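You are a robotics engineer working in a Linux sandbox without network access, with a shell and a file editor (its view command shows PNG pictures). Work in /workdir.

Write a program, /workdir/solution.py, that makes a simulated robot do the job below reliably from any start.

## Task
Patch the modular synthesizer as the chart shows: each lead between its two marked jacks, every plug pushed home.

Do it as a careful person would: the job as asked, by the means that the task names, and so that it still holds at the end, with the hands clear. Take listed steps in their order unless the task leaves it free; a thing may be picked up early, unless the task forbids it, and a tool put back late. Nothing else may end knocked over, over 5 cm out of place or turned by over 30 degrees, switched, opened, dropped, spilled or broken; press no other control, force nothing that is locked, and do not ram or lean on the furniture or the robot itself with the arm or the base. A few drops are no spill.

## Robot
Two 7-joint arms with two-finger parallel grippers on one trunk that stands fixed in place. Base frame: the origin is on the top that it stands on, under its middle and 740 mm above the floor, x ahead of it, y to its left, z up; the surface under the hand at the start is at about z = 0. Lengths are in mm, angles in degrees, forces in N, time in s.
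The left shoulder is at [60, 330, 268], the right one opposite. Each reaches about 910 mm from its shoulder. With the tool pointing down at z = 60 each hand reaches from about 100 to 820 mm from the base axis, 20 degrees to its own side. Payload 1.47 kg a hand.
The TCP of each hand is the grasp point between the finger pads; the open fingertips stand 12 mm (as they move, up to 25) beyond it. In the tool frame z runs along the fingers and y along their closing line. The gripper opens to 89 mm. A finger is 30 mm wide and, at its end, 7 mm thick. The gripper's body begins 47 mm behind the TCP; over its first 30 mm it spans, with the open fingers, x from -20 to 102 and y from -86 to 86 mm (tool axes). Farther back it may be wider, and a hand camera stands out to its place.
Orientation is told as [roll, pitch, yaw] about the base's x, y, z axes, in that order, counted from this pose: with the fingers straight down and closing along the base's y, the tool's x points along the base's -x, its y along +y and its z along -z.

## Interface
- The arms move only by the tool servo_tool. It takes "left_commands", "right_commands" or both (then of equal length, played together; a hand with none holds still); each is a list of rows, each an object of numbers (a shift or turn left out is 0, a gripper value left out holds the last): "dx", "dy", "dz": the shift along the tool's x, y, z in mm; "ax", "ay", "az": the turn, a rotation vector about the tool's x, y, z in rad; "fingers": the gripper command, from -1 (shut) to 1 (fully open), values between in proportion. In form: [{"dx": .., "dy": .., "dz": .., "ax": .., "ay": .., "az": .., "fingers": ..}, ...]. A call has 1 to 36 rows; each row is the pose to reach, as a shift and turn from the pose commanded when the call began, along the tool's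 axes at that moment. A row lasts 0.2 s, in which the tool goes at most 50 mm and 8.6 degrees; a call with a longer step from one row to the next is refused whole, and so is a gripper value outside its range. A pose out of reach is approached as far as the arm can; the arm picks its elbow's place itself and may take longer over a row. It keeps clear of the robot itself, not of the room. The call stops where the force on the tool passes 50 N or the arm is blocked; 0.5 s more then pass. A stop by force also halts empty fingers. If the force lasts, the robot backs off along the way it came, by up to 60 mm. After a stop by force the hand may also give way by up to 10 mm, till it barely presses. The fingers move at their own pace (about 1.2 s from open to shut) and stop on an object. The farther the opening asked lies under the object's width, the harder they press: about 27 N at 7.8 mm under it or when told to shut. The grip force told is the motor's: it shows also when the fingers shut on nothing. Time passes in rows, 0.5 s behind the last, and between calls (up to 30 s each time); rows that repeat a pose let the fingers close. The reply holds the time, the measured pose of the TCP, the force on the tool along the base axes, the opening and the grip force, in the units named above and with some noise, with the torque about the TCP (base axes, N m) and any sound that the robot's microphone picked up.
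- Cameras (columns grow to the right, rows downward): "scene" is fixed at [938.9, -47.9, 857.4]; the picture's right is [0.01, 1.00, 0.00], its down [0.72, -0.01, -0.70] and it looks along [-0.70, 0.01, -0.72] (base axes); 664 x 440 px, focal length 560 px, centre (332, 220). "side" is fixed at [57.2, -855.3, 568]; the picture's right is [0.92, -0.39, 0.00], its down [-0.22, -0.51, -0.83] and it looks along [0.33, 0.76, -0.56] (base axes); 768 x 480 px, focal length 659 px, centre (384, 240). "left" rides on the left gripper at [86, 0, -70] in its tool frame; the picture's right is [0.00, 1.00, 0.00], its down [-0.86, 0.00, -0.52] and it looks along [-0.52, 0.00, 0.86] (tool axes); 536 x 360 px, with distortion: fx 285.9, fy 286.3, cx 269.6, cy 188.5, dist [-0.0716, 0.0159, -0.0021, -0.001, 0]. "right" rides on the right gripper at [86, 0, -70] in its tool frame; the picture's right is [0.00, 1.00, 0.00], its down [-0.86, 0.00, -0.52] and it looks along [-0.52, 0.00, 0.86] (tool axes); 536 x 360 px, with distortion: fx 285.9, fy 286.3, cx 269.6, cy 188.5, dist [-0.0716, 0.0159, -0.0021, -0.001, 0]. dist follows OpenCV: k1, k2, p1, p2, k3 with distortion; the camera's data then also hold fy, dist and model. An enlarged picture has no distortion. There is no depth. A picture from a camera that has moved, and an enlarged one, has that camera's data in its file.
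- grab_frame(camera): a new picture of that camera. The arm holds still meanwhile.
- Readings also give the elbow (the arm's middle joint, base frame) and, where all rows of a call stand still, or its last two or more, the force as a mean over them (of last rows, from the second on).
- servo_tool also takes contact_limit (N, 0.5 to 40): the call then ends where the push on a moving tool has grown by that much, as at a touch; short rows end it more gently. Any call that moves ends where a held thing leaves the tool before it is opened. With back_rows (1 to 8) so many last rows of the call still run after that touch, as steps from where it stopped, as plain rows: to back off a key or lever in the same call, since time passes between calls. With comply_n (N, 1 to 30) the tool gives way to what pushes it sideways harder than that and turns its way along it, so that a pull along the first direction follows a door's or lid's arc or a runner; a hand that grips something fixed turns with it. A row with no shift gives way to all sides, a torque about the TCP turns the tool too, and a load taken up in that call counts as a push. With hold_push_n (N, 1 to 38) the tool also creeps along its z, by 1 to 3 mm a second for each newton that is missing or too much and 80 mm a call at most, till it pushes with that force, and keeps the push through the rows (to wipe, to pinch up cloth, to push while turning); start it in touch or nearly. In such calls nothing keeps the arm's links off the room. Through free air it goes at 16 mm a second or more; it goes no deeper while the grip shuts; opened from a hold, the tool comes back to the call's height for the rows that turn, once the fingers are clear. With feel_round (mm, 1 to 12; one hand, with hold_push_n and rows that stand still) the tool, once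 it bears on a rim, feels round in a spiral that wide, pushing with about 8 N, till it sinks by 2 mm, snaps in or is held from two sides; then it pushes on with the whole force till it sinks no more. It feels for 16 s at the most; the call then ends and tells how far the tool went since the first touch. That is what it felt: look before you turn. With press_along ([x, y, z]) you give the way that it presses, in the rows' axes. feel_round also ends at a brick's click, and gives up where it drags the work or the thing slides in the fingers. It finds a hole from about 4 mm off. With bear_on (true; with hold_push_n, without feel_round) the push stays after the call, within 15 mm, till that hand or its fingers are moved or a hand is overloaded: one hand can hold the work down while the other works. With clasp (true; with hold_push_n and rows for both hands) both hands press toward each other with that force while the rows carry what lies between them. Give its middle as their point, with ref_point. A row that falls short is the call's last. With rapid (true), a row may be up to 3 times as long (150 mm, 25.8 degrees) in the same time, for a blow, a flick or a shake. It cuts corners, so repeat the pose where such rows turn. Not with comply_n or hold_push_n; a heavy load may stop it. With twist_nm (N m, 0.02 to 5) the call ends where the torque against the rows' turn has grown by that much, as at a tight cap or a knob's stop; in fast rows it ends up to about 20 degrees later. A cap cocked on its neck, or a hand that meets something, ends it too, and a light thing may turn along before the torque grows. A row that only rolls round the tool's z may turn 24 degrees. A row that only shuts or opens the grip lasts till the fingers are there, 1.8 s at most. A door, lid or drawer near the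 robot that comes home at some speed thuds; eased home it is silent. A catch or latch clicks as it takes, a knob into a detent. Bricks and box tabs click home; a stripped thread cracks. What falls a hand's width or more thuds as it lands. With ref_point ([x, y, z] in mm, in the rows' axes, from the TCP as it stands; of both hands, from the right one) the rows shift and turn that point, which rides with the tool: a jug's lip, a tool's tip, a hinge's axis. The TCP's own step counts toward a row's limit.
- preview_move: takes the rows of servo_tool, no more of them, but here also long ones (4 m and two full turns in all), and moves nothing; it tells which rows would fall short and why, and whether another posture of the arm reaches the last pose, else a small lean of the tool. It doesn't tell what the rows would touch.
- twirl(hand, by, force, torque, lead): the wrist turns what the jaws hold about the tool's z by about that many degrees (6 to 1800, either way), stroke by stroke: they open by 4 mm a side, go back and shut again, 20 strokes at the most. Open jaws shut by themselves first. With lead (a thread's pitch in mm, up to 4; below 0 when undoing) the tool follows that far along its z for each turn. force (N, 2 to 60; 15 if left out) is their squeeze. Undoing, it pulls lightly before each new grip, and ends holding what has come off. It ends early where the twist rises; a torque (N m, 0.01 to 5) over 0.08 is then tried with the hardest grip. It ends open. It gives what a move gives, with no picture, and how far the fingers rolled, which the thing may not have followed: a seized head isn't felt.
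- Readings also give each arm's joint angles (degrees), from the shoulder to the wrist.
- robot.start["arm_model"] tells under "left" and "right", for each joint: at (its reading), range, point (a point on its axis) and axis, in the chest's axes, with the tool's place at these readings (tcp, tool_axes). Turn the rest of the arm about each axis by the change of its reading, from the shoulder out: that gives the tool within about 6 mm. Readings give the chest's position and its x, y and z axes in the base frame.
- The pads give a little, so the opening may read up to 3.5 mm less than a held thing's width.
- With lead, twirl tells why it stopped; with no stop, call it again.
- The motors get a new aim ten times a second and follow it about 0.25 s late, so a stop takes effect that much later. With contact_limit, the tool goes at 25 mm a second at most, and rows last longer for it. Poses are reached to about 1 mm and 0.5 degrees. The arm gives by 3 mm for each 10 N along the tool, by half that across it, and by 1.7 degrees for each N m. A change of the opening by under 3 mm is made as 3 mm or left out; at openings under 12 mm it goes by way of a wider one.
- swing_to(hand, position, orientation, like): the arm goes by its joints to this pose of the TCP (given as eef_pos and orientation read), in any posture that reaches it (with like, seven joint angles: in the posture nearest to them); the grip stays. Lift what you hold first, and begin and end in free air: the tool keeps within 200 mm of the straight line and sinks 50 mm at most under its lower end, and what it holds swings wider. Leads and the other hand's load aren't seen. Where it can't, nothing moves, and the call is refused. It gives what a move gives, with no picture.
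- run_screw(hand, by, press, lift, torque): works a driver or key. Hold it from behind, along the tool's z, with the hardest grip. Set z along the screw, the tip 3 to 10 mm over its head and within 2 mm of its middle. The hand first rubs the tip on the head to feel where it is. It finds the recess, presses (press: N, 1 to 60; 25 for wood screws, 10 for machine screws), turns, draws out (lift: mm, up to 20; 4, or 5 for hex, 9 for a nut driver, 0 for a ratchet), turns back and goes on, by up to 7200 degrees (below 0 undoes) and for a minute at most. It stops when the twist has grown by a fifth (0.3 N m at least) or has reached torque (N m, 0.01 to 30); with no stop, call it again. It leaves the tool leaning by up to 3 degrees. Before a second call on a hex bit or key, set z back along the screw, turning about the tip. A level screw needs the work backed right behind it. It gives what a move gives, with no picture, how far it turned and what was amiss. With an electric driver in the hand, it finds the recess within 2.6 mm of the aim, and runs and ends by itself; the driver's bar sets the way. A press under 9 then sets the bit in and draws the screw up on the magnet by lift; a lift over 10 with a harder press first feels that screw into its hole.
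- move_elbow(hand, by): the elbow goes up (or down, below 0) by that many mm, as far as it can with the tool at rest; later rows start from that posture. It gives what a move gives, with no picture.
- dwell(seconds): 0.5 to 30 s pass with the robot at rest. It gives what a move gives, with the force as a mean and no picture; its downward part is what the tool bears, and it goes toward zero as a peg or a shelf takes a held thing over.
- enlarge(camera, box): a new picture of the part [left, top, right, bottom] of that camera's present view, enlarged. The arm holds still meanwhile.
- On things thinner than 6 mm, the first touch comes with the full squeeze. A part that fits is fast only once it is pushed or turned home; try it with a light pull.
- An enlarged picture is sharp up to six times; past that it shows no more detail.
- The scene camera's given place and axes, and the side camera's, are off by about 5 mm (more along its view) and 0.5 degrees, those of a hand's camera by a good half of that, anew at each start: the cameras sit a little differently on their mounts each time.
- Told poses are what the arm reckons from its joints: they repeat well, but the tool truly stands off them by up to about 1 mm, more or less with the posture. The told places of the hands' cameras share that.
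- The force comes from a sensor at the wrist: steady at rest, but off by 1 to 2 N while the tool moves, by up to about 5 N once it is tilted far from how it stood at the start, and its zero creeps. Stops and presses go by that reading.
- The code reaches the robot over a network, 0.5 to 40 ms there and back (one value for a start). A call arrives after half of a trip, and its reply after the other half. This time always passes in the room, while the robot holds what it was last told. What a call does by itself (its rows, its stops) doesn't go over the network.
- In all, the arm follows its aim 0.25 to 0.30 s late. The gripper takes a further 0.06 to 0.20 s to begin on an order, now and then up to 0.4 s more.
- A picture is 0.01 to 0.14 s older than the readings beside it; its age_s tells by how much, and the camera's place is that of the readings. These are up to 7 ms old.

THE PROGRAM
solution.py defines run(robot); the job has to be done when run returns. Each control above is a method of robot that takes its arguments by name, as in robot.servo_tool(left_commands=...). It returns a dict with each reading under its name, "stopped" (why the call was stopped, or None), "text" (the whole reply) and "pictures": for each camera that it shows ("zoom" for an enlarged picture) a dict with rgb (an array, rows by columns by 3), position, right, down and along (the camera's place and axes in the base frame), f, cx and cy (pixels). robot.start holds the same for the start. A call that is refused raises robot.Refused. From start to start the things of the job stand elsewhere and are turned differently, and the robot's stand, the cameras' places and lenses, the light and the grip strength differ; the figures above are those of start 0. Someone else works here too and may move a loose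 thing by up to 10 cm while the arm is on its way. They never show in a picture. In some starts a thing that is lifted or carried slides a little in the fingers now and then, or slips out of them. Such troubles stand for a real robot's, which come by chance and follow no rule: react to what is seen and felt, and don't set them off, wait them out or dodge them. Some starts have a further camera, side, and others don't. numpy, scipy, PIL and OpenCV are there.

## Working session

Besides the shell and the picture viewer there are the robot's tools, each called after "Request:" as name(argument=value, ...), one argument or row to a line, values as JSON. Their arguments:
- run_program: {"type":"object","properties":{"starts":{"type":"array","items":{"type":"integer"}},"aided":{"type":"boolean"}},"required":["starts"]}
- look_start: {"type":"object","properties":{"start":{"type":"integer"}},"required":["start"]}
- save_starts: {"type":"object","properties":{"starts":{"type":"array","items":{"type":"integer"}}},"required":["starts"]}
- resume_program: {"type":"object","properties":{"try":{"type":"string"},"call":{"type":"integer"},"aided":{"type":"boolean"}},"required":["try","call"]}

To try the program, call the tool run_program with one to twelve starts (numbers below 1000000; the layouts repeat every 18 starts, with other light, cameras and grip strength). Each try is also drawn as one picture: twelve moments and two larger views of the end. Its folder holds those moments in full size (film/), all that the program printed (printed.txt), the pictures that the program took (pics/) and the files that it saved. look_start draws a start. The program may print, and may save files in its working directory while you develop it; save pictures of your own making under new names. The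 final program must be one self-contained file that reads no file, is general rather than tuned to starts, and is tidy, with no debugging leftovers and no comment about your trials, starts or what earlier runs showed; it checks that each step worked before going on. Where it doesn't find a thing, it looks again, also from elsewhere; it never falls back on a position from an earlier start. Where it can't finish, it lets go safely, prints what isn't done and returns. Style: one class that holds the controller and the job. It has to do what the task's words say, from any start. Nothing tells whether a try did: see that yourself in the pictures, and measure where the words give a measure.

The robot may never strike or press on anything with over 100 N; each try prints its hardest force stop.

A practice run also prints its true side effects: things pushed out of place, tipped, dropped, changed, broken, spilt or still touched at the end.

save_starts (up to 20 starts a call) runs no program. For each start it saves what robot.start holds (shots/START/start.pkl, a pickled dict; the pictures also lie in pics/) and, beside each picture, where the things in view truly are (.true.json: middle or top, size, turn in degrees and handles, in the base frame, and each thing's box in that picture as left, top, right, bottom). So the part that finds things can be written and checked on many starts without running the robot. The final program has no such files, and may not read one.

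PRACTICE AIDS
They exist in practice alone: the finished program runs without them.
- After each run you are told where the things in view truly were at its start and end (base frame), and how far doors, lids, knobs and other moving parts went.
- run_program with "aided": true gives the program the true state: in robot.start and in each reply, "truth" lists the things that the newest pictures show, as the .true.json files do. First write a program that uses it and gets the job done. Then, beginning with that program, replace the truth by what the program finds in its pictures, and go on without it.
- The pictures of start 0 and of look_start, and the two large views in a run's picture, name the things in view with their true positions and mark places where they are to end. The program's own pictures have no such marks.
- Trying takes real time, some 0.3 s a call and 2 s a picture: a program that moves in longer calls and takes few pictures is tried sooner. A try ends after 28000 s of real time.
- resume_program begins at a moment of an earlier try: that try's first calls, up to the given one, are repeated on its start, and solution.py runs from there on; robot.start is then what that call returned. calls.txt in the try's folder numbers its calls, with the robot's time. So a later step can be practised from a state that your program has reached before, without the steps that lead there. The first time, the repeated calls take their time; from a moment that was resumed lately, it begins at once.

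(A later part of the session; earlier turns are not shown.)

```bash
cd /workdir; cat src/30_see.py; cat src/40_plug.py
```

```text
    # ---------------------------------------------------------------- pictures

    def look(self, hand, points=None):
        """A picture from the hand's camera, enlarged around points if these are given."""
        if points is None:
            picture = self.call("grab_frame", camera=hand)["pictures"][hand]
        else:
            pixels = self.project(self.whole_view(hand), points)
            size = np.array(self.robot.start["pictures"][hand]["rgb"].shape[1::-1], float)
            half = size / 2 * np.clip(np.max(np.ptp(pixels, axis=0) / size), 1 / 6, 1)
            middle = np.clip((pixels.min(0) + pixels.max(0)) / 2, half, size - half)
            box = np.r_[middle - half, middle + half].round().astype(int).tolist()
            picture = self.call("enlarge", camera=hand, box=box)["pictures"]["zoom"]
        return self.view(hand, picture, np.array([picture[key] for key in ("right", "down", "along")]),
                         np.array(picture["position"]))

    def whole_view(self, hand):
        """The camera as it stands now, without a new picture."""
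        place, axes = self.pose(hand)
        return self.view(hand, self.robot.start["pictures"][hand], LENS_AXES @ axes.T, place + axes @ LENS)

    def view(self, hand, picture, axes, place):
        return Record(hand=hand, rgb=picture["rgb"], told_place=place, told_axes=axes, width=self.width(hand),
                      focus=np.array([picture["f"], picture.get("fy", picture["f"])]), maps={},
                      centre=np.array([picture["cx"], picture["cy"]]), dist=picture.get("dist"))

    def camera(self, view):
        """Place and axes of a view's camera, corrected for the way it sits on its mount."""
        mount = self.mount[view.hand]
        return (view.told_place + mount[:3] @ view.told_axes,
                Rotation.from_rotvec(mount[3:]).as_matrix() @ view.told_axes)

    def project(self, view, points):
        """Pixels of points; those far outside the lens's field come out far outside the picture."""
        place, axes = self.camera(view)
        local = (points - place) @ axes.T
        depth = np.maximum(local[..., 2], 1e-3)
        x, y = np.clip(local[..., 0] / depth, -1.6, 1.6), np.clip(local[..., 1] / depth, -1.6, 1.6)
        if view.dist is not None:
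            k1, k2, p1, p2, k3 = view.dist
            square = x * x + y * y
            scale = 1 + square * (k1 + square * (k2 + square * k3))
            x, y = (x * scale + 2 * p1 * x * y + p2 * (square + 2 * x * x),
                    y * scale + 2 * p2 * x * y + p1 * (square + 2 * y * y))
        return np.stack([x, y], -1) * view.focus + view.centre

    def rays(self, view, pixels):
        matrix = np.array([[view.focus[0], 0, view.centre[0]], [0, view.focus[1], view.centre[1]], [0, 0, 1]])
        flat = cv2.undistortPoints(np.array(pixels, float).reshape(-1, 1, 2), matrix, view.dist)[:, 0]
        return self.unit(np.c_[flat, np.ones(len(flat))] @ self.camera(view)[1])

    def sample(self, view, name, points):
        """Values of one of a view's maps at points in space; nan where they are out of sight."""
        pixels = self.project(view, points)
        return map_coordinates(self.layer(view, name), [pixels[..., 1], pixels[..., 0]], order=1, cval=np.nan)

    @staticmethod
    def chroma(rgb):
        """Log ratios of red and of blue to green."""
        red, green, blue = np.log(rgb + 8.0).transpose(2, 0, 1)
        return np.array([red - green, blue - green], np.float32)

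    def layer(self, view, name):
        """A map of a picture: log brightness ('light'), a channel's root, or how much it is of a colour."""
        if not view.maps:
            rgb = cv2.GaussianBlur(view.rgb.astype(np.float32), (0, 0), 0.6)
            warm, cold = self.chroma(rgb) - self.grey[view.hand]
            tints = {"red": (warm + np.minimum(cold, -0.2 * cold) - 0.22) / 0.4,
                     "blue": np.maximum(np.minimum((-warm - 0.09) / 0.17, (cold + 0.4 * warm) / 0.15),
                                        (cold - 2 * np.maximum(warm, 0) - 0.85) / 0.3),
                     "yellow": (-cold - np.abs(warm - 0.1) - 0.17) / 0.35,
                     "green": np.minimum((-warm - 0.1) / 0.25, (-cold - 0.4 * warm) / 0.2)}
            view.maps = {colour: np.clip(tint, 0, 1) for colour, tint in tints.items()}
            view.maps["any"] = np.max(list(view.maps.values()), 0)
            view.maps["light"] = np.log(rgb.mean(2) + 8)
            view.maps.update(zip("RGB", np.sqrt(rgb + 4).transpose(2, 0, 1).copy()))
            if view.width > 20:
                hidden = self.finger_mask(view)
                for layer in view.maps.values():
                    layer[hidden] = np.nan
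        return view.maps[name]

    def finger_mask(self, view):
        """The pixels that the view's own fingers cover."""
        mask = np.zeros(view.rgb.shape[:2], np.uint8)
        axes = view.told_axes.T @ LENS_AXES
        y = view.width / 2
        tip = 25 - 13 * (view.width / 89) ** 4
        blocks = (((-15, 15), (y + 0.5, y + 7), (tip - 40, tip)), ((-8, 8), (y + 7, y + 14), (tip - 45, tip - 7)),
                  ((-14, 14), (y + 3, y + 21), (tip - 62, tip - 40)), ((-8, 8), (y + 14, y + 52), (tip - 72, tip - 50)))
        for block in blocks:
            corners = np.stack(np.meshgrid(*block), -1).reshape(-1, 3)
            for side in (-1, 1):
                pixels = self.project(view, view.told_place + (corners * [1, side, 1] - LENS) @ axes.T)
                cv2.fillConvexPoly(mask, cv2.convexHull(pixels.round().astype(np.int32)), 1)
        return mask > 0

    # ---------------------------------------------------------------- the synthesizer and the chart

    def ring_contrast(self, view, centres):
        """How well each point stands in the middle of a jack's dark washer on the light panel."""
        spokes = self.heading(np.arange(0, 360, 22.5))
        around = centres[..., None, :]
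        contrast = (self.sample(view, "light", around + (WASHER + 2.5) * spokes)
                    - self.sample(view, "light", around + (WASHER - 1.2) * spokes))
        return np.sort(np.nan_to_num(contrast, nan=-1), -1)[..., 3]

    def find_panel(self, view):
        """The panel's pose (x, y, z, yaw) from the pattern of its jacks, or None."""
        step = 2.0
        xs, ys = np.arange(60, 560, step), np.arange(-500, 500, step)
        grid = np.stack(np.meshgrid(xs, ys, [PANEL_HEIGHT], indexing="ij"), -1)[:, :, 0]
        rings = maximum_filter(np.clip(self.ring_contrast(view, grid), 0, 0.25), 5)
        best, pose = 1.5, None
        for yaw in np.arange(-60, 60.1, 1.5):
            offsets = np.rint(LAYOUT @ self.turn("z", yaw).T / step).astype(int)
            score = cv2.blur(sum(np.roll(rings, -offset[:2], (0, 1)) for offset in offsets), (3, 3))
            if score.max() > best:
                best, pose = score.max(), np.r_[grid[np.unravel_index(score.argmax(), score.shape)], yaw]
        return pose

    def find_jacks(self, view, span):
        """The jacks that a view shows within span of their expected places, as (index, pixel)."""
        steps = np.arange(-span, span + 0.1, 1.0)
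        nearby = np.stack(np.meshgrid(steps, steps, [0]), -1).reshape(-1, 3)
        spokes = self.heading(np.arange(0, 360, 11.25))
        radii = WASHER + np.arange(-1.5, 2.1, 0.1)
        design = np.c_[spokes[:, :2], np.ones(len(spokes))]
        found = []
        for index, centre in enumerate(self.on_panel(LAYOUT, view.hand)):
            contrast = self.ring_contrast(view, centre + nearby)
            if contrast.max() < 0.1:
                continue
            centre = centre + nearby[contrast.argmax()]
            for _ in range(3):
                light = np.exp(self.sample(view, "light", centre + radii[:, None, None] * spokes))
                rise = np.nan_to_num(np.gradient(light, axis=0)).clip(0) ** 3
                edge = radii @ rise / (rise.sum(0) + 1e-9)
                fit = np.linalg.lstsq(design, edge, rcond=None)[0]
                centre = centre + [fit[0], fit[1], 0]
            if np.std(edge - design @ fit) < 0.3 and abs(fit[2] - WASHER) < 0.8:
                found.append((index, self.project(view, centre)))
        return found

    def adjust(self, hand, views):
        """Fit the camera's mount and the panel's pose to the jacks in views.  True if that fits well."""
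        for span in (8, 3):
            sightings = [(view, *map(np.array, zip(*found))) for view in views
                         if (found := self.find_jacks(view, span))]
            if sum(len(indices) >= 4 for _, indices, _ in sightings) < 3:
                return False

            def misfit(values):
                self.mount[hand], self.panel[hand] = values[:6] * [1, 1, 1, 0.01, 0.01, 0.01], values[6:]
                jacks = self.on_panel(LAYOUT, hand)
                errors = [(self.project(view, jacks[indices]) - pixels).ravel() for view, indices, pixels in sightings]
                priors = np.r_[values[:6] * [0.1, 0.1, 0.1, 0.5, 0.5, 0.5], 4 * (values[8] - PANEL_HEIGHT)]
                return np.concatenate([*errors, priors])

            start = np.r_[self.mount[hand] * [1, 1, 1, 100, 100, 100], self.panel[hand]]
            errors = misfit(least_squares(misfit, start, loss="soft_l1", f_scale=0.4).x)
        return np.median(np.abs(errors)) < 0.5

    def chart_frame(self, chart):
        """Rows: across the chart to the left, up its face, and into it."""
        return (self.turn("z", chart[2]) @ self.turn("y", CHART_LEAN))[:, [1, 2, 0]].T

    def on_chart(self, chart, local):
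        return np.array([chart[0], chart[1], 0]) + np.asarray(local, float) @ self.chart_frame(chart)[:2]

    def read_chart(self, views):
        """Find the chart by its coloured marks and read which jacks each lead joins.  True if it is clear."""
        marks = np.r_[CHART_KEYS, CHART_MARKS]
        spot = np.array([[0, 0], [5, 0], [-5, 0], [0, 5], [0, -5]])

        def tint(name, points):
            values = np.array([self.sample(view, name, points) for view in views])
            return np.nansum(values, 0) / np.maximum(np.isfinite(values).sum(0), 1)

        chart = np.r_[self.on_panel([200, 0, 0])[:2], np.mean(list(self.panel.values()), 0)[3]]
        for span, step, swing, spots in ((160, 8, 3.0, spot[:1]), (8, 2, 0.5, spot), (3, 1, 0.25, spot)):
            steps = np.arange(-span, span + 0.1, step)
            shifts = np.stack(np.meshgrid(steps, steps, [0]), -1).reshape(-1, 3)
            best = -1
            for yaw in chart[2] + swing * np.arange(-8, 9):
                points = self.on_chart([*chart[:2], yaw], marks[:, None] + spots) + shifts[:, None, None]
                score = tint("any", points).mean(2).sum(1)
                if score.max() > best:
                    best, found = score.max(), np.r_[chart[:2] + shifts[score.argmax(), :2], yaw]
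            chart = found
        points = self.on_chart(chart, CHART_MARKS[:, None] + spot)
        patch = {colour: [jack for jack, value in zip(JACKS, tint(colour, points).mean(1)) if value > 0.55]
                 for colour in COLOURS}
        if best < 8 or any(len(jacks) != 2 for jacks in patch.values()) or self.patch not in ({}, patch):
            return False
        self.chart, self.patch = chart, patch
        return True

    def park(self, hand):
        """Raise the hand over its own side of the table, looking down at it."""
        lenses = [np.array([x, SIDE[hand] * y, z]) for z in (490.0, 540.0) for y in (440, 500) for x in (340, 390)]
        return self.reach(hand, [self.viewpoint(lens, lens * [1, 0.9, 0], 90 * SIDE[hand]) for lens in lenses])

    def visit(self, hand, station):
        """Take the camera to a station (lens, target, spin), which is told for the left hand."""
        lens, target = self.on_panel(np.array(station[:2]) * [1, SIDE[hand], 1])
        shifts = np.array([[0, 0, 0], [40, 0, 0], [-40, 0, 0], [0, 0, 50]])
        return self.reach(hand, [self.viewpoint(lens + shift, target, SIDE[hand] * station[2]) for shift in shifts])

    def calibrate(self, hand):
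        """Look at the panel from several sides, to learn its pose and the camera's mount."""
        for x, y in ((250, 20), (250, 200), (350, -100), (200, -200)):
            if self.panel:
                break
            lens = np.array([x, SIDE[hand] * y, 440.0])
            if self.reach(hand, [self.viewpoint(lens, lens * [1, 1, 0] + [50, 0, 0], 15 * SIDE[hand])]):
                pose = self.find_panel(self.look(hand))
                if pose is not None:
                    self.panel[hand] = pose
        if not self.panel:
            return False
        self.panel[hand] = np.mean(list(self.panel.values()), 0)
        views = []
        for count, station in enumerate(PANEL_STATIONS, 1):
            views += [self.look(hand)] if self.visit(hand, station) else []
            if count >= 6 and self.adjust(hand, views) and (self.patch or self.read_chart(views)):
                return True
        return False

    # ---------------------------------------------------------------- cords and plugs

    def sight(self, view, name, points):
        """Like sample, with nan also where the synthesizer's case is in the way."""
        local, lens = self.to_panel(points), self.to_panel(self.camera(view)[0])
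        below = np.minimum(local[..., 2:], 0)
        top = local + (lens - local) * below / (below - max(lens[2], 1))
        hidden = (local[..., 2] < -3) & (np.abs(top[..., :2]) < CASE).all(-1)
        return np.where(hidden, np.nan, self.sample(view, name, points))

    def trace(self, views, colour):
        """Points of a lead, and how thick it is there.

        Each pixel of its colour is followed to the height at which the other views show that colour too.
        """
        heights = np.arange(3.0, 310, 3.5)
        points, thickness = [], []
        shapes = [self.lead_shape(view, colour) for view in views]
        for view, (depth, ridge) in zip(views, shapes):
            view.maps["lead"] = cv2.GaussianBlur(1.0 * (depth > 0), (0, 0), 1.0) + 0 * self.layer(view, colour)
            view.maps["ridge"] = ridge
        for view, (depth, ridge) in zip(views, shapes):
            rows, columns = np.nonzero((depth > 0) & (ridge > 0.8 * maximum_filter(ridge, 3)))
            if not len(rows):
                continue
            chosen = self.random.permutation(len(rows))[:800]
            rows, columns = rows[chosen], columns[chosen]
            lens, rays = self.camera(view)[0], self.rays(view, np.c_[columns, rows])
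            ranges = (heights - lens[2]) / np.minimum(rays[:, 2:], -0.1)
            line = lens + rays[:, None] * ranges[..., None]
            seen = np.array([self.sight(other, "lead", line) for other in views])
            votes = np.nansum(np.minimum(seen * 6, 1.7) - 0.7, 0) + 0.4 * (heights < 12)
            ray, height = np.nonzero(votes > np.maximum(2.35, votes.max(1, keepdims=True) - 0.3))
            centred = np.zeros(votes.shape)
            centred[ray, height] = np.nansum([self.sample(other, "ridge", line[ray, height]) for other in views], 0)
            best, sure = (np.arange(len(rows)), centred.argmax(1)), centred.max(1) > 0
            points += list(line[best][sure])
            thickness += list((depth[rows, columns] * ranges[best] / view.focus[0])[sure])
        points, thickness = np.reshape(points, (-1, 3)), np.array(thickness)
        on_chart = (points - self.on_chart(self.chart, [0, 0])) @ self.chart_frame(self.chart).T
        keep = (np.abs(on_chart[:, 0]) > CHART_SIZE[0] / 2) | (on_chart[:, 2] < -30)
        keep &= cKDTree(points).query_ball_point(points, 9, return_length=True) > 4
        return points[keep], thickness[keep]

    def lead_shape(self, view, colour):
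        """How deep each pixel lies within a slim patch of a colour, and a map that peaks along its middle."""
        tint = np.nan_to_num(self.layer(view, colour))
        ground = cv2.medianBlur((255 * tint).astype(np.uint8), 31) / 255
        tint = cv2.GaussianBlur(tint, (0, 0), 0.7) - 3 * maximum_filter(ground, 9)
        patches, count = label(tint > 0.27, np.ones((3, 3)))
        real = np.bincount(patches.ravel(), np.maximum(tint - 0.3, 0).ravel(), count + 1) > 4
        solid = cv2.morphologyEx((real[patches] & (patches > 0)).astype(np.uint8), cv2.MORPH_CLOSE, np.ones((3, 3)))
        depth = distance_transform_edt(solid)
        return depth, cv2.GaussianBlur(depth + solid * tint, (0, 0), 1.0)

    def plug_score(self, views, colour, middles, axes):
        """From 0 to 1, how well the views show plugs with these barrel middles and axes."""
        s, radius, across = np.array(PLUG_INSIDE + PLUG_OUTSIDE, float).T[..., None]
        values = []
        for view in views:
            side = self.unit(np.cross(axes, self.camera(view)[0] - middles))[:, None]
            points = (middles[:, None] + (MIDDLE - s) * axes[:, None] + across * side
                      + np.sqrt(np.maximum(radius ** 2 - across ** 2, 0)) * np.cross(side, axes[:, None]))
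            values.append(self.sight(view, colour, points))
        count = np.isfinite(values).sum(0)
        mean = np.nansum(values, 0) / np.maximum(count, min(2, len(views)))
        mean[:, len(PLUG_INSIDE):] += 0.2 * (count[:, len(PLUG_INSIDE):] == 0)
        return mean[:, :len(PLUG_INSIDE)].mean(1) - mean[:, len(PLUG_INSIDE):].mean(1)

    def match_plug(self, views, colour, middle, axis, spread, swing, normal=None):
        """The plug that the views show best near a guess, kept in the plane of a normal if one is given."""
        plane = np.eye(3) - (0 if normal is None else np.outer(normal, normal))
        middles, axes = middle[None], axis[None]
        for scale, count in ((1, 2500), (0.4, 600), (0.2, 300), (0.1, 300), (0.05, 300)):
            parents = self.random.integers(len(middles), size=count)
            noise = scale * self.random.normal(size=(2, count, 3)) @ plane
            middles = np.r_[middles, middles[parents] + spread * noise[0]]
            axes = np.r_[axes, self.unit(axes[parents] + swing * noise[1])]
            score = self.plug_score(views, colour, middles, axes)
            stray = 0.01 * (np.linalg.norm(middles - middle, axis=1) / spread + np.linalg.norm(axes - axis, axis=1) / swing)
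            best = np.argsort(stray - score)[:10]
            middles, axes, score = middles[best], axes[best], score[best]
        middle, axis = middles[:5].mean(0), self.unit(axes[:5].mean(0))
        return Record(colour=colour, tip=middle + MIDDLE * axis, axis=axis, score=score[0])

    def find_plugs(self, views, colour, points, thickness):
        """The plugs at the thick places of a traced lead, the clearest first."""
        plugs = []
        points = points[np.argsort(-thickness)[:np.sum(thickness > 5.5)]]
        for _ in range(6):
            if not len(points):
                break
            near = np.linalg.norm((points - points[0]) * [1, 1, 0.4], axis=1) < 18
            middle = np.median(points[near], 0)
            plug = self.match_plug(views, colour, middle, UP, 4, 50)
            if middle[2] < 25:
                level = np.r_[middle[:2], self.floor(views[0].hand) + RADIUS]
                lying = self.match_plug(views, colour, level, self.heading(180), 5, 50, UP)
                plug = lying if lying.score > plug.score - 0.05 else plug
            if plug.score > 0.6:
                plugs.append(plug)
                near |= self.beside(points, plug) < 14
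            points = points[~near]
        plugs.sort(key=lambda plug: -plug.score)
        return [plug for i, plug in enumerate(plugs)
                if all(self.beside(np.array([plug.tip - MIDDLE * plug.axis]), other)[0] > 12 for other in plugs[:i])]

    def beside(self, points, plug):
        """How far points lie from a plug's body, seen from above."""
        ends = (plug.tip - np.array([[COLLAR], [TAIL]]) * plug.axis) * [1, 1, 0]
        return self.rod_distance(points * [1, 1, 0], ends[:1], ends[1:])[:, 0]

    def plug_edges(self, lens, tip, axis):
        """Points on the edges that a plug shows to a lens, and the ways across those edges."""
        s, radius, slope, side, angle = PLUG_EDGES[:, :5].T[..., None]
        ahead = (lens - tip) @ axis
        offset = lens - tip - ahead * axis
        angle = angle + side * np.arccos(np.clip((radius - slope * (ahead + s)) / np.linalg.norm(offset), -1, 1))
        outward = np.cos(angle) * self.unit(offset) + np.sin(angle) * np.cross(axis, self.unit(offset))
        points = tip - s * axis + radius * outward
        across = self.unit(np.cross(np.where(side, slope * outward - axis, np.cross(axis, outward)), points - lens))
        return points, across * np.sign(np.sum(across * np.where(side, outward, axis), 1, keepdims=True))

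    def edge_strength(self, view, colour, points, across, steps):
        """From 0 to 1, how clearly a view shows each of a plug's edges at steps across it."""
        lines, half = points[:, None] + steps[:, None] * across[:, None], 0.5 * across[:, None]
        pixels = np.linalg.norm(self.project(view, points + across) - self.project(view, points), axis=1)
        rise = np.gradient([self.sample(view, name, lines) for name in "RGB"], steps, axis=2) / (pixels[:, None] + 0.1)
        sign = PLUG_EDGES[:, 5:]
        strength = np.where(sign, np.maximum(sign * rise.sum(0) / 3 ** 0.5, 0), np.linalg.norm(rise, axis=0))
        fading = np.clip(2 * (self.sample(view, colour, lines - half) - self.sample(view, colour, lines + half)), 0, 1)
        strength = np.nan_to_num(strength * np.where(PLUG_EDGES[:, :1] == BARREL, fading, 1))
        return strength / (strength + 0.5)

    def fit_plug(self, view, guess, trust=1.0):
        """A plug fitted from coarse to fine to its edges in an enlarged view; trust keeps it near the guess."""
        lens, steps = self.camera(view)[0], np.arange(-4, 4.01, 0.05)
        pivots = np.linalg.svd(guess.axis[None])[2][1:]
        prior = (trust * np.array([0.1, 0.1, 0.1, 3, 3])) ** 2

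        def moved(values):
            axis = self.unit(guess.axis + values[3:] @ pivots)
            return guess.tip + values[:3] + BARREL * (axis - guess.axis), axis

        values = np.zeros(5)
        for blur in (1.0, 0.5, 0.25, 0.12, 0.06):
            points, across = self.plug_edges(lens, *moved(values))
            effect = np.array([np.sum((self.plug_edges(lens, *moved(values + nudge))[0] - points) * across, 1)
                               for nudge in np.eye(5) / 1000]) * 1000
            table = gaussian_filter1d(self.edge_strength(view, guess.colour, points, across, steps), blur / 0.05)
            table /= (table.max(1, keepdims=True) + table.max()) / 2 + 0.02
            spread = np.linalg.cholesky(np.linalg.inv(effect @ effect.T / len(points) / blur ** 2 + np.diag(prior)))
            changes = np.zeros((1, 5))
            for scale in (1.5, 0.7, 0.3):
                noise = scale * self.random.normal(size=(400, 5)) @ spread.T
                changes = np.r_[changes, self.random.choice(changes, len(noise)) + noise]
                spots = np.broadcast_arrays(np.arange(len(points)), (changes @ effect - steps[0]) / 0.05)
                score = map_coordinates(table, spots, order=1).mean(1)
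                best = np.argsort(0.003 * (values + changes) ** 2 @ prior - score)[:12]
                changes, score = changes[best], score[best]
            values = values + changes[:5].mean(0)
        tip, axis = moved(values)
        return Record(colour=guess.colour, tip=tip, axis=axis, score=score[0])

    def recognise(self, view, plug, spread):
        """The plug as an enlarged view shows it, sought from where it is expected and from other leans."""
        middle = plug.tip - MIDDLE * plug.axis
        ray = self.unit(middle - self.camera(view)[0])
        lean = self.unit(ray - (ray @ plug.axis) * plug.axis)
        steady = self.fit_plug(view, plug, 12)
        if steady.score > 0.78:
            return steady
        starts = [self.match_plug([view], plug.colour, middle, self.unit(plug.axis + tilt * lean), spread, 0.2, ray)
                  for tilt in (0, -0.4, 0.4)]
        free = self.fit_plug(view, max((self.fit_plug(view, start) for start in [plug, *starts]),
                                       key=lambda fit: fit.score))
        return free if free.score > steady.score + (0.08 if free.score < 0.75 else 0.02) else steady

    def survey(self, hand, stations):
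        """Look over the hand's side of the table from some stations."""
        views = [self.look(hand) for station in stations if self.visit(hand, station)]
        if len(views) >= 3:
            self.study(views)
        return len(views) >= 3

    def study(self, views):
        """Map the cords and find the plugs that are not home."""
        self.loose = []
        stubs = np.reshape([self.mouth(jack) for jack in [*self.seated, *self.proud]], (-1, 3))
        for colour in COLOURS:
            points, thickness = self.trace(views, colour)
            self.cords[colour] = points[np.unique(points // 3, axis=0, return_index=True)[1]]
            free = self.rod_distance(points, stubs, stubs + 80 * UP).min(1, initial=99) > 16
            plugs = [Record(colour=colour, tip=self.mouth(jack) + (self.proud[jack] - COLLAR) * UP, axis=-UP, score=1.0)
                     for jack in self.patch[colour] if jack in self.proud]
            if len(plugs) < len(self.open_jacks(colour)):
                plugs += self.find_plugs(views, colour, points[free], thickness[free])
            self.loose += plugs[:len(self.open_jacks(colour))]

    def open_jacks(self, colour):
        return [jack for jack in self.patch[colour] if jack not in self.seated]

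    def inspect(self, hand, plug, spread):
        """Look closely at a plug near where it is expected.  Gives it as it is seen, or None."""
        corners = np.r_[np.eye(3), -np.eye(3)] * (5 + spread)
        view = self.look(hand, np.concatenate([plug.tip - s * plug.axis + corners for s in (0, TAIL)]))
        seen = self.recognise(view, plug, spread)
        return seen if seen.score > 0.58 else None

    def rise(self, hand, jack):
        """How far the plug in a jack stands above home, seen from aslant; inf if there is none, nan if unclear.

        The lower edge of its barrel is measured against the front edge of the jack's washer.
        """
        centre, heights = self.on_panel([*JACKS[jack], 0], hand), np.arange(-4, 42, 0.2)
        view = self.look(hand, centre + 20 * UP + 28 * np.r_[np.eye(3), -np.eye(3)])
        front = self.unit((self.camera(view)[0] - centre) * [1, 1, 0])
        spokes = np.array([front @ self.turn("z", angle) for angle in np.linspace(-30, 30, 7)])
        lifted = centre + heights[:, None, None] * UP
        tint = self.sample(view, self.seated[jack], lifted + RADIUS * spokes)
        light = self.sample(view, "light", lifted[heights < 4] + WASHER * spokes)
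        if np.isnan(tint).any() or np.isnan(light).any():
            return np.nan
        if tint.mean() < 0.05:
            return np.inf
        barrel, washer = heights[[np.cumsum(0.5 * tint.max() - tint, 0).argmax(0), np.diff(light, axis=0).argmin(0)]]
        rises = barrel - washer - (NUT + BARREL - COLLAR)
        rise = np.median(rises)
        return rise if np.sum(np.abs(rises - rise) < 0.7) >= 5 and rise > -2 else np.nan

    def reopen(self, jack, rise):
        """Note that the plug in a jack is not home."""
        del self.seated[jack]
        if rise < COLLAR:
            self.proud[jack] = rise

    def check(self, hand):
        """Look from the side at the plugs on the hand's half of the panel, and note those that are not home."""
        rises = {jack: [] for jack in self.seated if SIDE[hand] * JACKS[jack][1] > 0}
        for station in CHECK_STATIONS:
            if rises and self.visit(hand, station):
                rises = {jack: [*seen, self.rise(hand, jack)] for jack, seen in rises.items()}
                rises = {jack: seen for jack, seen in rises.items() if not seen[-1] < PROUD}
        for jack, seen in rises.items():
            if not np.isnan(seen).all():
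                self.reopen(jack, np.nanmin(seen))
```

```bash
cd /workdir; cat src/50_plan.py
```

```text
    # ---------------------------------------------------------------- planning

    def hold(self, plug, slant, behind=0.0):
        """A plug in the tool frame when the fingers' corners take its barrel, or its cord that far behind it.

        Below 0 they take its shaft.  A long end of cord counts as a short one, since it hangs down.
        The cord leads to an anchor, to which it is tied if the lead's other plug is in a jack.
        """
        flip, way = np.sign(slant), 1 if abs(slant) <= 90 else -1
        sin, cos = np.sin(np.radians(abs(slant))), np.cos(np.radians(slant))
        axis, normal = np.array([flip * sin, 0, cos]), np.array([flip * cos, 0, -sin])
        reach = MIDDLE + min(behind, STIFF) + way * (0.18 * min(abs(slant), 180 - abs(slant)) - 1)
        tied = [self.mouth(jack) + 90 * UP for jack in self.patch[plug.colour] if jack in self.seated]
        free = [other.tip - 130 * other.axis for other in self.loose if other.colour == plug.colour and other is not plug]
        corner = np.array([-12.5 * flip * way, 0, 22]) + (0.5 if behind < 0 else 3) * normal
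        return Record(colour=plug.colour, tip=corner + reach * axis, axis=axis, behind=behind, tied=bool(tied),
                      anchor=(tied + free + [plug.tip - 200 * plug.axis])[0])

    def tool_pose(self, held, tip, axis, side):
        """The tool pose that brings a held plug to a tip and axis, with the hand toward a side of it."""
        side = self.unit(side - (side @ axis) * axis)
        normal = self.unit(held.axis[2] * held.axis - UP)
        axes = np.c_[axis, side, np.cross(axis, side)] @ np.array([held.axis, normal, np.cross(held.axis, normal)])
        return tip - axes @ held.tip, axes

    def rate(self, hand, poses, balls, world, ways):
        """Postures for tool poses that are come to along ways, as (index of the pose, joints, cost)."""
        place, axes = (np.array(part) for part in zip(*poses))
        parts = np.linspace(0, 1, 4)[:, None, None, None]
        centres = place[:, None] + balls[:, :3] @ axes.transpose(0, 2, 1) + parts * ways[:, None]
        gaps = (self.room(centres, world) - balls[:, 3]).min(0)
        press = self.cord_press(centres, balls[:, 3], world).max(0)
        tips = balls[:, 3] < 10
        cost = (0.3 * np.maximum(4 - gaps[:, ~tips].min(1), 0) + 0.6 * press[:, tips].max(1)
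                + 0.06 * press[:, ~tips].max(1))
        clear = np.flatnonzero((gaps[:, tips].min(1) > -0.5) & (gaps[:, ~tips].min(1) > -1))
        owner, joints = self.postures(hand, [poses[i] for i in clear])
        if not len(owner):
            return []
        owner = clear[owner]
        raised, exact = self.solve(hand, place[owner] + ways[owner], axes[owner], joints, False, 8)
        gaps = self.gaps(hand, joints, balls, world)[0]
        clear = exact & (gaps[:, len(balls):].min(1) > 0) & (gaps.min(1) > -2)
        cost = cost[owner] + np.maximum(self.strain(hand, joints), self.strain(hand, raised))
        return list(zip(owner[clear], raised[clear], cost[clear]))

    def sides(self, axis):
        """The sides from which the hand may come to a plug or cord with this axis."""
        if abs(axis[2]) > 0.7:
            sides = self.heading(np.arange(0, 360, 30.0))
        else:
            across = self.unit(np.cross(axis, UP))
            sides = np.array([np.cross(across, axis) + roll * across for roll in (0, -0.12, 0.12, -0.3, 0.3, -0.5, 0.5)])
        return self.unit(sides - np.outer(sides @ axis, axis))

    def grasps(self, hand, plug, options, opening=OPENING):
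        """The possible ones of some options (slant, behind, tip, axis, side) to take a plug or its cord."""
        if not options:
            return []
        holds = [self.hold(plug, slant, behind) for slant, behind, *_ in options]
        poses = [self.tool_pose(held, *option[2:]) for held, option in zip(holds, options)]
        ways = 1.5 * HOVER * np.array([option[-1] for option in options])
        world = self.obstacles(hand, None if holds[0].behind > 0 else plug)
        return [Record(plug=plug, slant=options[i][0], held=holds[i], side=options[i][-1], opening=opening,
                       joints=joints, goal=poses[i], pose=(poses[i][0] + ways[i], poses[i][1]), jack=None,
                       cost=cost + 3 * abs(poses[i][1][2, 1]))
                for i, joints, cost in self.rate(hand, poses, self.hand_balls(opening), world, ways)]

    def plug_grasps(self, hand, plug):
        slants = SLANTS if self.standing(plug) else SLANTS + STEEP_SLANTS
        return self.grasps(hand, plug, [(slant, 0, plug.tip, plug.axis, side)
                                        for slant in slants for side in self.sides(plug.axis)])

    def shaft_grasps(self, hand, plug):
        """The ways to take a plug by its shaft, with narrow fingers that fit in close beside the case."""
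        return self.grasps(hand, plug, [(flip * slant, behind, plug.tip, plug.axis, side) for flip in (1, -1)
                                        for slant, behind in SHAFT_GRIPS for side in self.sides(plug.axis)], NARROW)

    def cord_grasps(self, hand, plug):
        """The ways to take a plug by its cord, which is followed from the plug's end."""
        points, way = self.cords[plug.colour], -plug.axis
        spots, seen = [plug.tip - TAIL * plug.axis], [False]
        while len(spots) < 14 and (len(spots) < 4 or any(seen[-3:])):
            near = points[np.linalg.norm(points - spots[-1] - 16 * way, axis=1) < 11]
            seen.append(len(near) > 1)
            way = self.unit(near.mean(0) - spots[-1]) if seen[-1] else way
            spots.append(spots[-1] + 16 * way)
        options = []
        for i in np.flatnonzero(seen[:-1]):
            axis, behind = self.unit(spots[i - 1] - spots[i + 1]), TAIL - MIDDLE + 16 * i
            lying = spots[i][2] < self.floor(hand) + 12
            axis = self.unit(axis * [1, 1, 0]) if lying else axis
            for side in self.sides(axis)[:1 if lying else None]:
                spot = spots[i] - 8 * side
                spot[2] = max(spot[2], self.floor(hand) + 6.2)
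                tip = spot + (MIDDLE + min(behind, STIFF)) * axis
                options += [(slant, behind, tip, axis, side) for slant in CORD_SLANTS]
        return self.grasps(hand, plug, options)

    def entry(self, held, jack, mouth, side, world):
        """The best path for a plug's tip from beside a jack to past it, and the risk of catching a cord on it."""
        length, bearing, beyond = ENTRIES.T[..., None]
        ways = np.cos(np.radians(bearing)) * side + np.sin(np.radians(bearing)) * np.cross(UP, side)
        starts, ends = length * ways, -beyond * ways
        cords = world.cords.data - mouth
        over, low = (cords[(cords[:, 2] > -5) & (cords[:, 2] < top)] * [1, 1, 0] for top in (np.inf, 40))
        shadow = self.rod_distance(over, starts, starts + 35 * side).min(0, initial=99)
        crossed = self.rod_distance(low, starts, 0 * ends).min(0, initial=99)
        risk = (np.maximum(28 - shadow, 0) / 5 + np.maximum(18 - crossed, 0) / (3 + beyond[:, 0] / 15)
                + (length + beyond)[:, 0] / 80)
        for earlier in self.entered[jack]:
            risk += (4 * np.exp(-np.sum((starts - earlier.path[0]) ** 2, 1) / 50 ** 2) - beyond[:, 0] / 40
                     + 2 * max(side @ earlier.side, 0) ** 4)
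        place, axes = self.tool_pose(held, mouth + SKIM * UP, -UP, side)
        balls = self.tool_balls(2 * RADIUS, held)
        for i in np.argsort(risk):
            centres = place + balls[:, :3] @ axes.T + np.linspace(starts[i], ends[i], 12)[:, None]
            if not length[i] or (self.room(centres, world) - balls[:, 3]).min() > 0:
                return np.array([starts[i], ends[i]]), risk[i]

    def insertions(self, hand, held, jack, world):
        """The ways to put a held plug into a jack, each with the posture that hovers over its entry."""
        mouth, sides = self.mouth(jack, hand), self.heading(np.arange(0, 360, 12.0))
        poses = [self.tool_pose(held, mouth - COLLAR * UP, -UP, side) for side in sides]
        paths, risks = zip(*(self.entry(held, jack, mouth, side, world) for side in sides))
        ways = np.array(paths)[:, 0] + (COLLAR + HOVER) * UP
        costs = risks + np.maximum(sides @ (self.on_panel([1, 0, 0]) - self.on_panel([0, 0, 0])), 0)
        return [Record(side=sides[i], path=paths[i], joints=joints, goal=poses[i],
                       pose=(poses[i][0] + ways[i], poses[i][1]), cost=cost + costs[i])
                for i, joints, cost in self.rate(hand, poses, self.hand_balls(OPENING - 4), world, ways)]

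    def layings(self, hand, held):
        """The ways to lay a held plug down beside the case, where it is easily taken again."""
        world, poses, costs = self.obstacles(hand), [], []
        for x, y, azimuth in itertools.product((-80, -30, 20, 70), (250, 290, 330, 370), (75, 105, 135, 165)):
            tail = self.on_panel([x, SIDE[hand] * y, RADIUS + 5 - PANEL_HEIGHT], hand)
            axis = self.heading(SIDE[hand] * azimuth)
            body = tail + np.array([[0], [MIDDLE - 25], [TAIL]]) * axis
            crowd = np.maximum(50 - world.cords.query(body)[0], 0).max()
            slack = abs(np.linalg.norm(held.anchor - tail) - 210)
            farthest = body[2] + max(held.behind - STIFF, 0) * axis
            if abs(farthest[1]) < TABLE_REACH and self.room(body + 20 * UP, world).min() > 25:
                poses.append(self.tool_pose(held, body[2], axis, UP))
                costs.append(crowd / 8 + slack / 50 + 2 * axis @ self.unit(held.anchor - tail)
                             + 3 * (y < 280 and azimuth > 120))
        ways = np.tile(HOVER * UP, (len(poses), 1))
        rated = self.rate(hand, poses, self.hand_balls(OPENING), world, ways) if poses else []
        return [Record(joints=joints, goal=poses[i], pose=(poses[i][0] + ways[i], poses[i][1]), cost=cost + costs[i])
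                for i, joints, cost in rated]

    def rank(self, hand, start, held, ways):
        """Ways to bring a held plug somewhere from a posture, as (cost, way), the best first."""
        if not ways:
            return []
        change = np.array([way.joints for way in ways]) - start
        path = start + np.linspace(0.2, 1, 9)[:, None, None] * change
        snag = self.snag(hand, path.reshape(-1, 7), held).reshape(len(path), -1)
        costs = [way.cost for way in ways] + 0.15 * np.sum(change ** 2, 1) + 0.06 * snag.max(0) + 0.08 * snag[-1]
        return [(costs[i], ways[i]) for i in np.argsort(costs) if snag[-1, i] < 70]

    def feasible(self, hand, ways):
        """Those of the ways whose goals the robot can take, found one by one."""
        verdicts = {}
        for way in ways:
            key = id(way.goal)
            if key not in verdicts and len(verdicts) < 80:
                verdicts[key] = self.possible(hand, way.goal)
            if verdicts.get(key):
                yield way

    def standing(self, plug):
        """The open jack of its lead in which a plug stands, or None."""
        for jack in self.open_jacks(plug.colour):
            offset = plug.tip - self.mouth(jack)
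            if plug.axis[2] < -0.9 and np.linalg.norm(offset[:2]) < 8 and offset[2] < 0:
                return jack
        return None

    def next_jack(self, plug):
        """A lead goes first into its nearer jack, so that its other plug stays beside the case."""
        taken = [self.standing(other) for other in self.loose if other is not plug]
        jacks = sorted(self.open_jacks(plug.colour),
                       key=lambda jack: (jack in taken, abs(self.to_panel(plug.tip)[1] - JACKS[jack][1])))
        return self.standing(plug) or jacks[0]

    def burden(self, colour):
        """How far another unfinished lead lies above this one where the two meet."""
        mine, rise = self.cords[colour], 0.0
        for other in COLOURS:
            theirs = self.cords[other]
            apart = np.linalg.norm(mine[:, None, :2] - theirs[:, :2], axis=2)
            if other != colour and self.open_jacks(other) and apart.min(initial=99) < 9:
                upper, lower = theirs[(apart < 14).any(0), 2], mine[(apart < 14).any(1), 2]
                rise = max(rise, upper.clip(0, 25).mean() - lower.clip(0, 25).mean())
        return rise

    def urgency(self, plug):
        """Lower for plugs that should go first: of a lead that is begun or lies on top, and for the back row."""
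        begun = len(self.open_jacks(plug.colour)) == 1
        front = min(JACKS[jack][0] for jack in self.patch[plug.colour]) < -30
        return (-20 * begun - 20 * bool(self.standing(plug)) + 3 * front + 4 * min(self.burden(plug.colour), 2)
                + 60 * max(0.85 - plug.score, 0))

    def choices(self, hand, plug):
        """The grasps of a plug with their costs; those without a jack only serve to lay it elsewhere."""
        jack, world = self.next_jack(plug), self.obstacles(hand, plug)
        if self.standing(plug):
            return [Record(**vars(grasp) | {"jack": jack}) for grasp in self.plug_grasps(hand, plug)]
        world.cords = self.cloud(self.cords[other] for other in COLOURS if other != plug.colour)
        ways = {slant: self.insertions(hand, self.hold(plug, slant), jack, world) for slant in SLANTS}
        if not any(ways.values()):
            return []
        detour = 12 + 3 * self.relaid.count(plug.colour)
        grasps = self.plug_grasps(hand, plug)
        for grasp in grasps:
            ranked = self.rank(hand, grasp.joints, grasp.held, ways.get(grasp.slant))
            direct = ranked[0][0] + ((grasp.slant - 48) / 14) ** 2 if ranked else np.inf
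            grasp.jack = jack if direct < detour else None
            grasp.cost += min(direct, detour) + (grasp.slant < 0)
        for grasp in self.shaft_grasps(hand, plug) + self.cord_grasps(hand, plug):
            behind = max(grasp.held.behind, 0)
            grasp.cost += detour + 2 + behind / (15 if grasp.held.tied else 40) + abs(abs(grasp.slant) - 90) / 30
            grasps.append(grasp)
        return grasps

    def plan(self, hand):
        """The best grasp of a loose plug for this hand, or None.  What was tried before counts against it."""
        grasps = []
        for plug in self.loose:
            if SIDE[hand] * self.to_panel(plug.tip)[1] < -120:
                continue
            tried = [place for tip, place in self.tried if np.linalg.norm(plug.tip - tip) < 20]
            urgency = self.urgency(plug) + 2 * len(tried)
            for grasp in self.choices(hand, plug):
                grasp.cost += urgency + sum(6 for place in tried if np.linalg.norm(grasp.pose[0] - place) < 25)
                grasps.append(grasp)
        return next(self.feasible(hand, sorted(grasps, key=lambda grasp: grasp.cost)), None)
```

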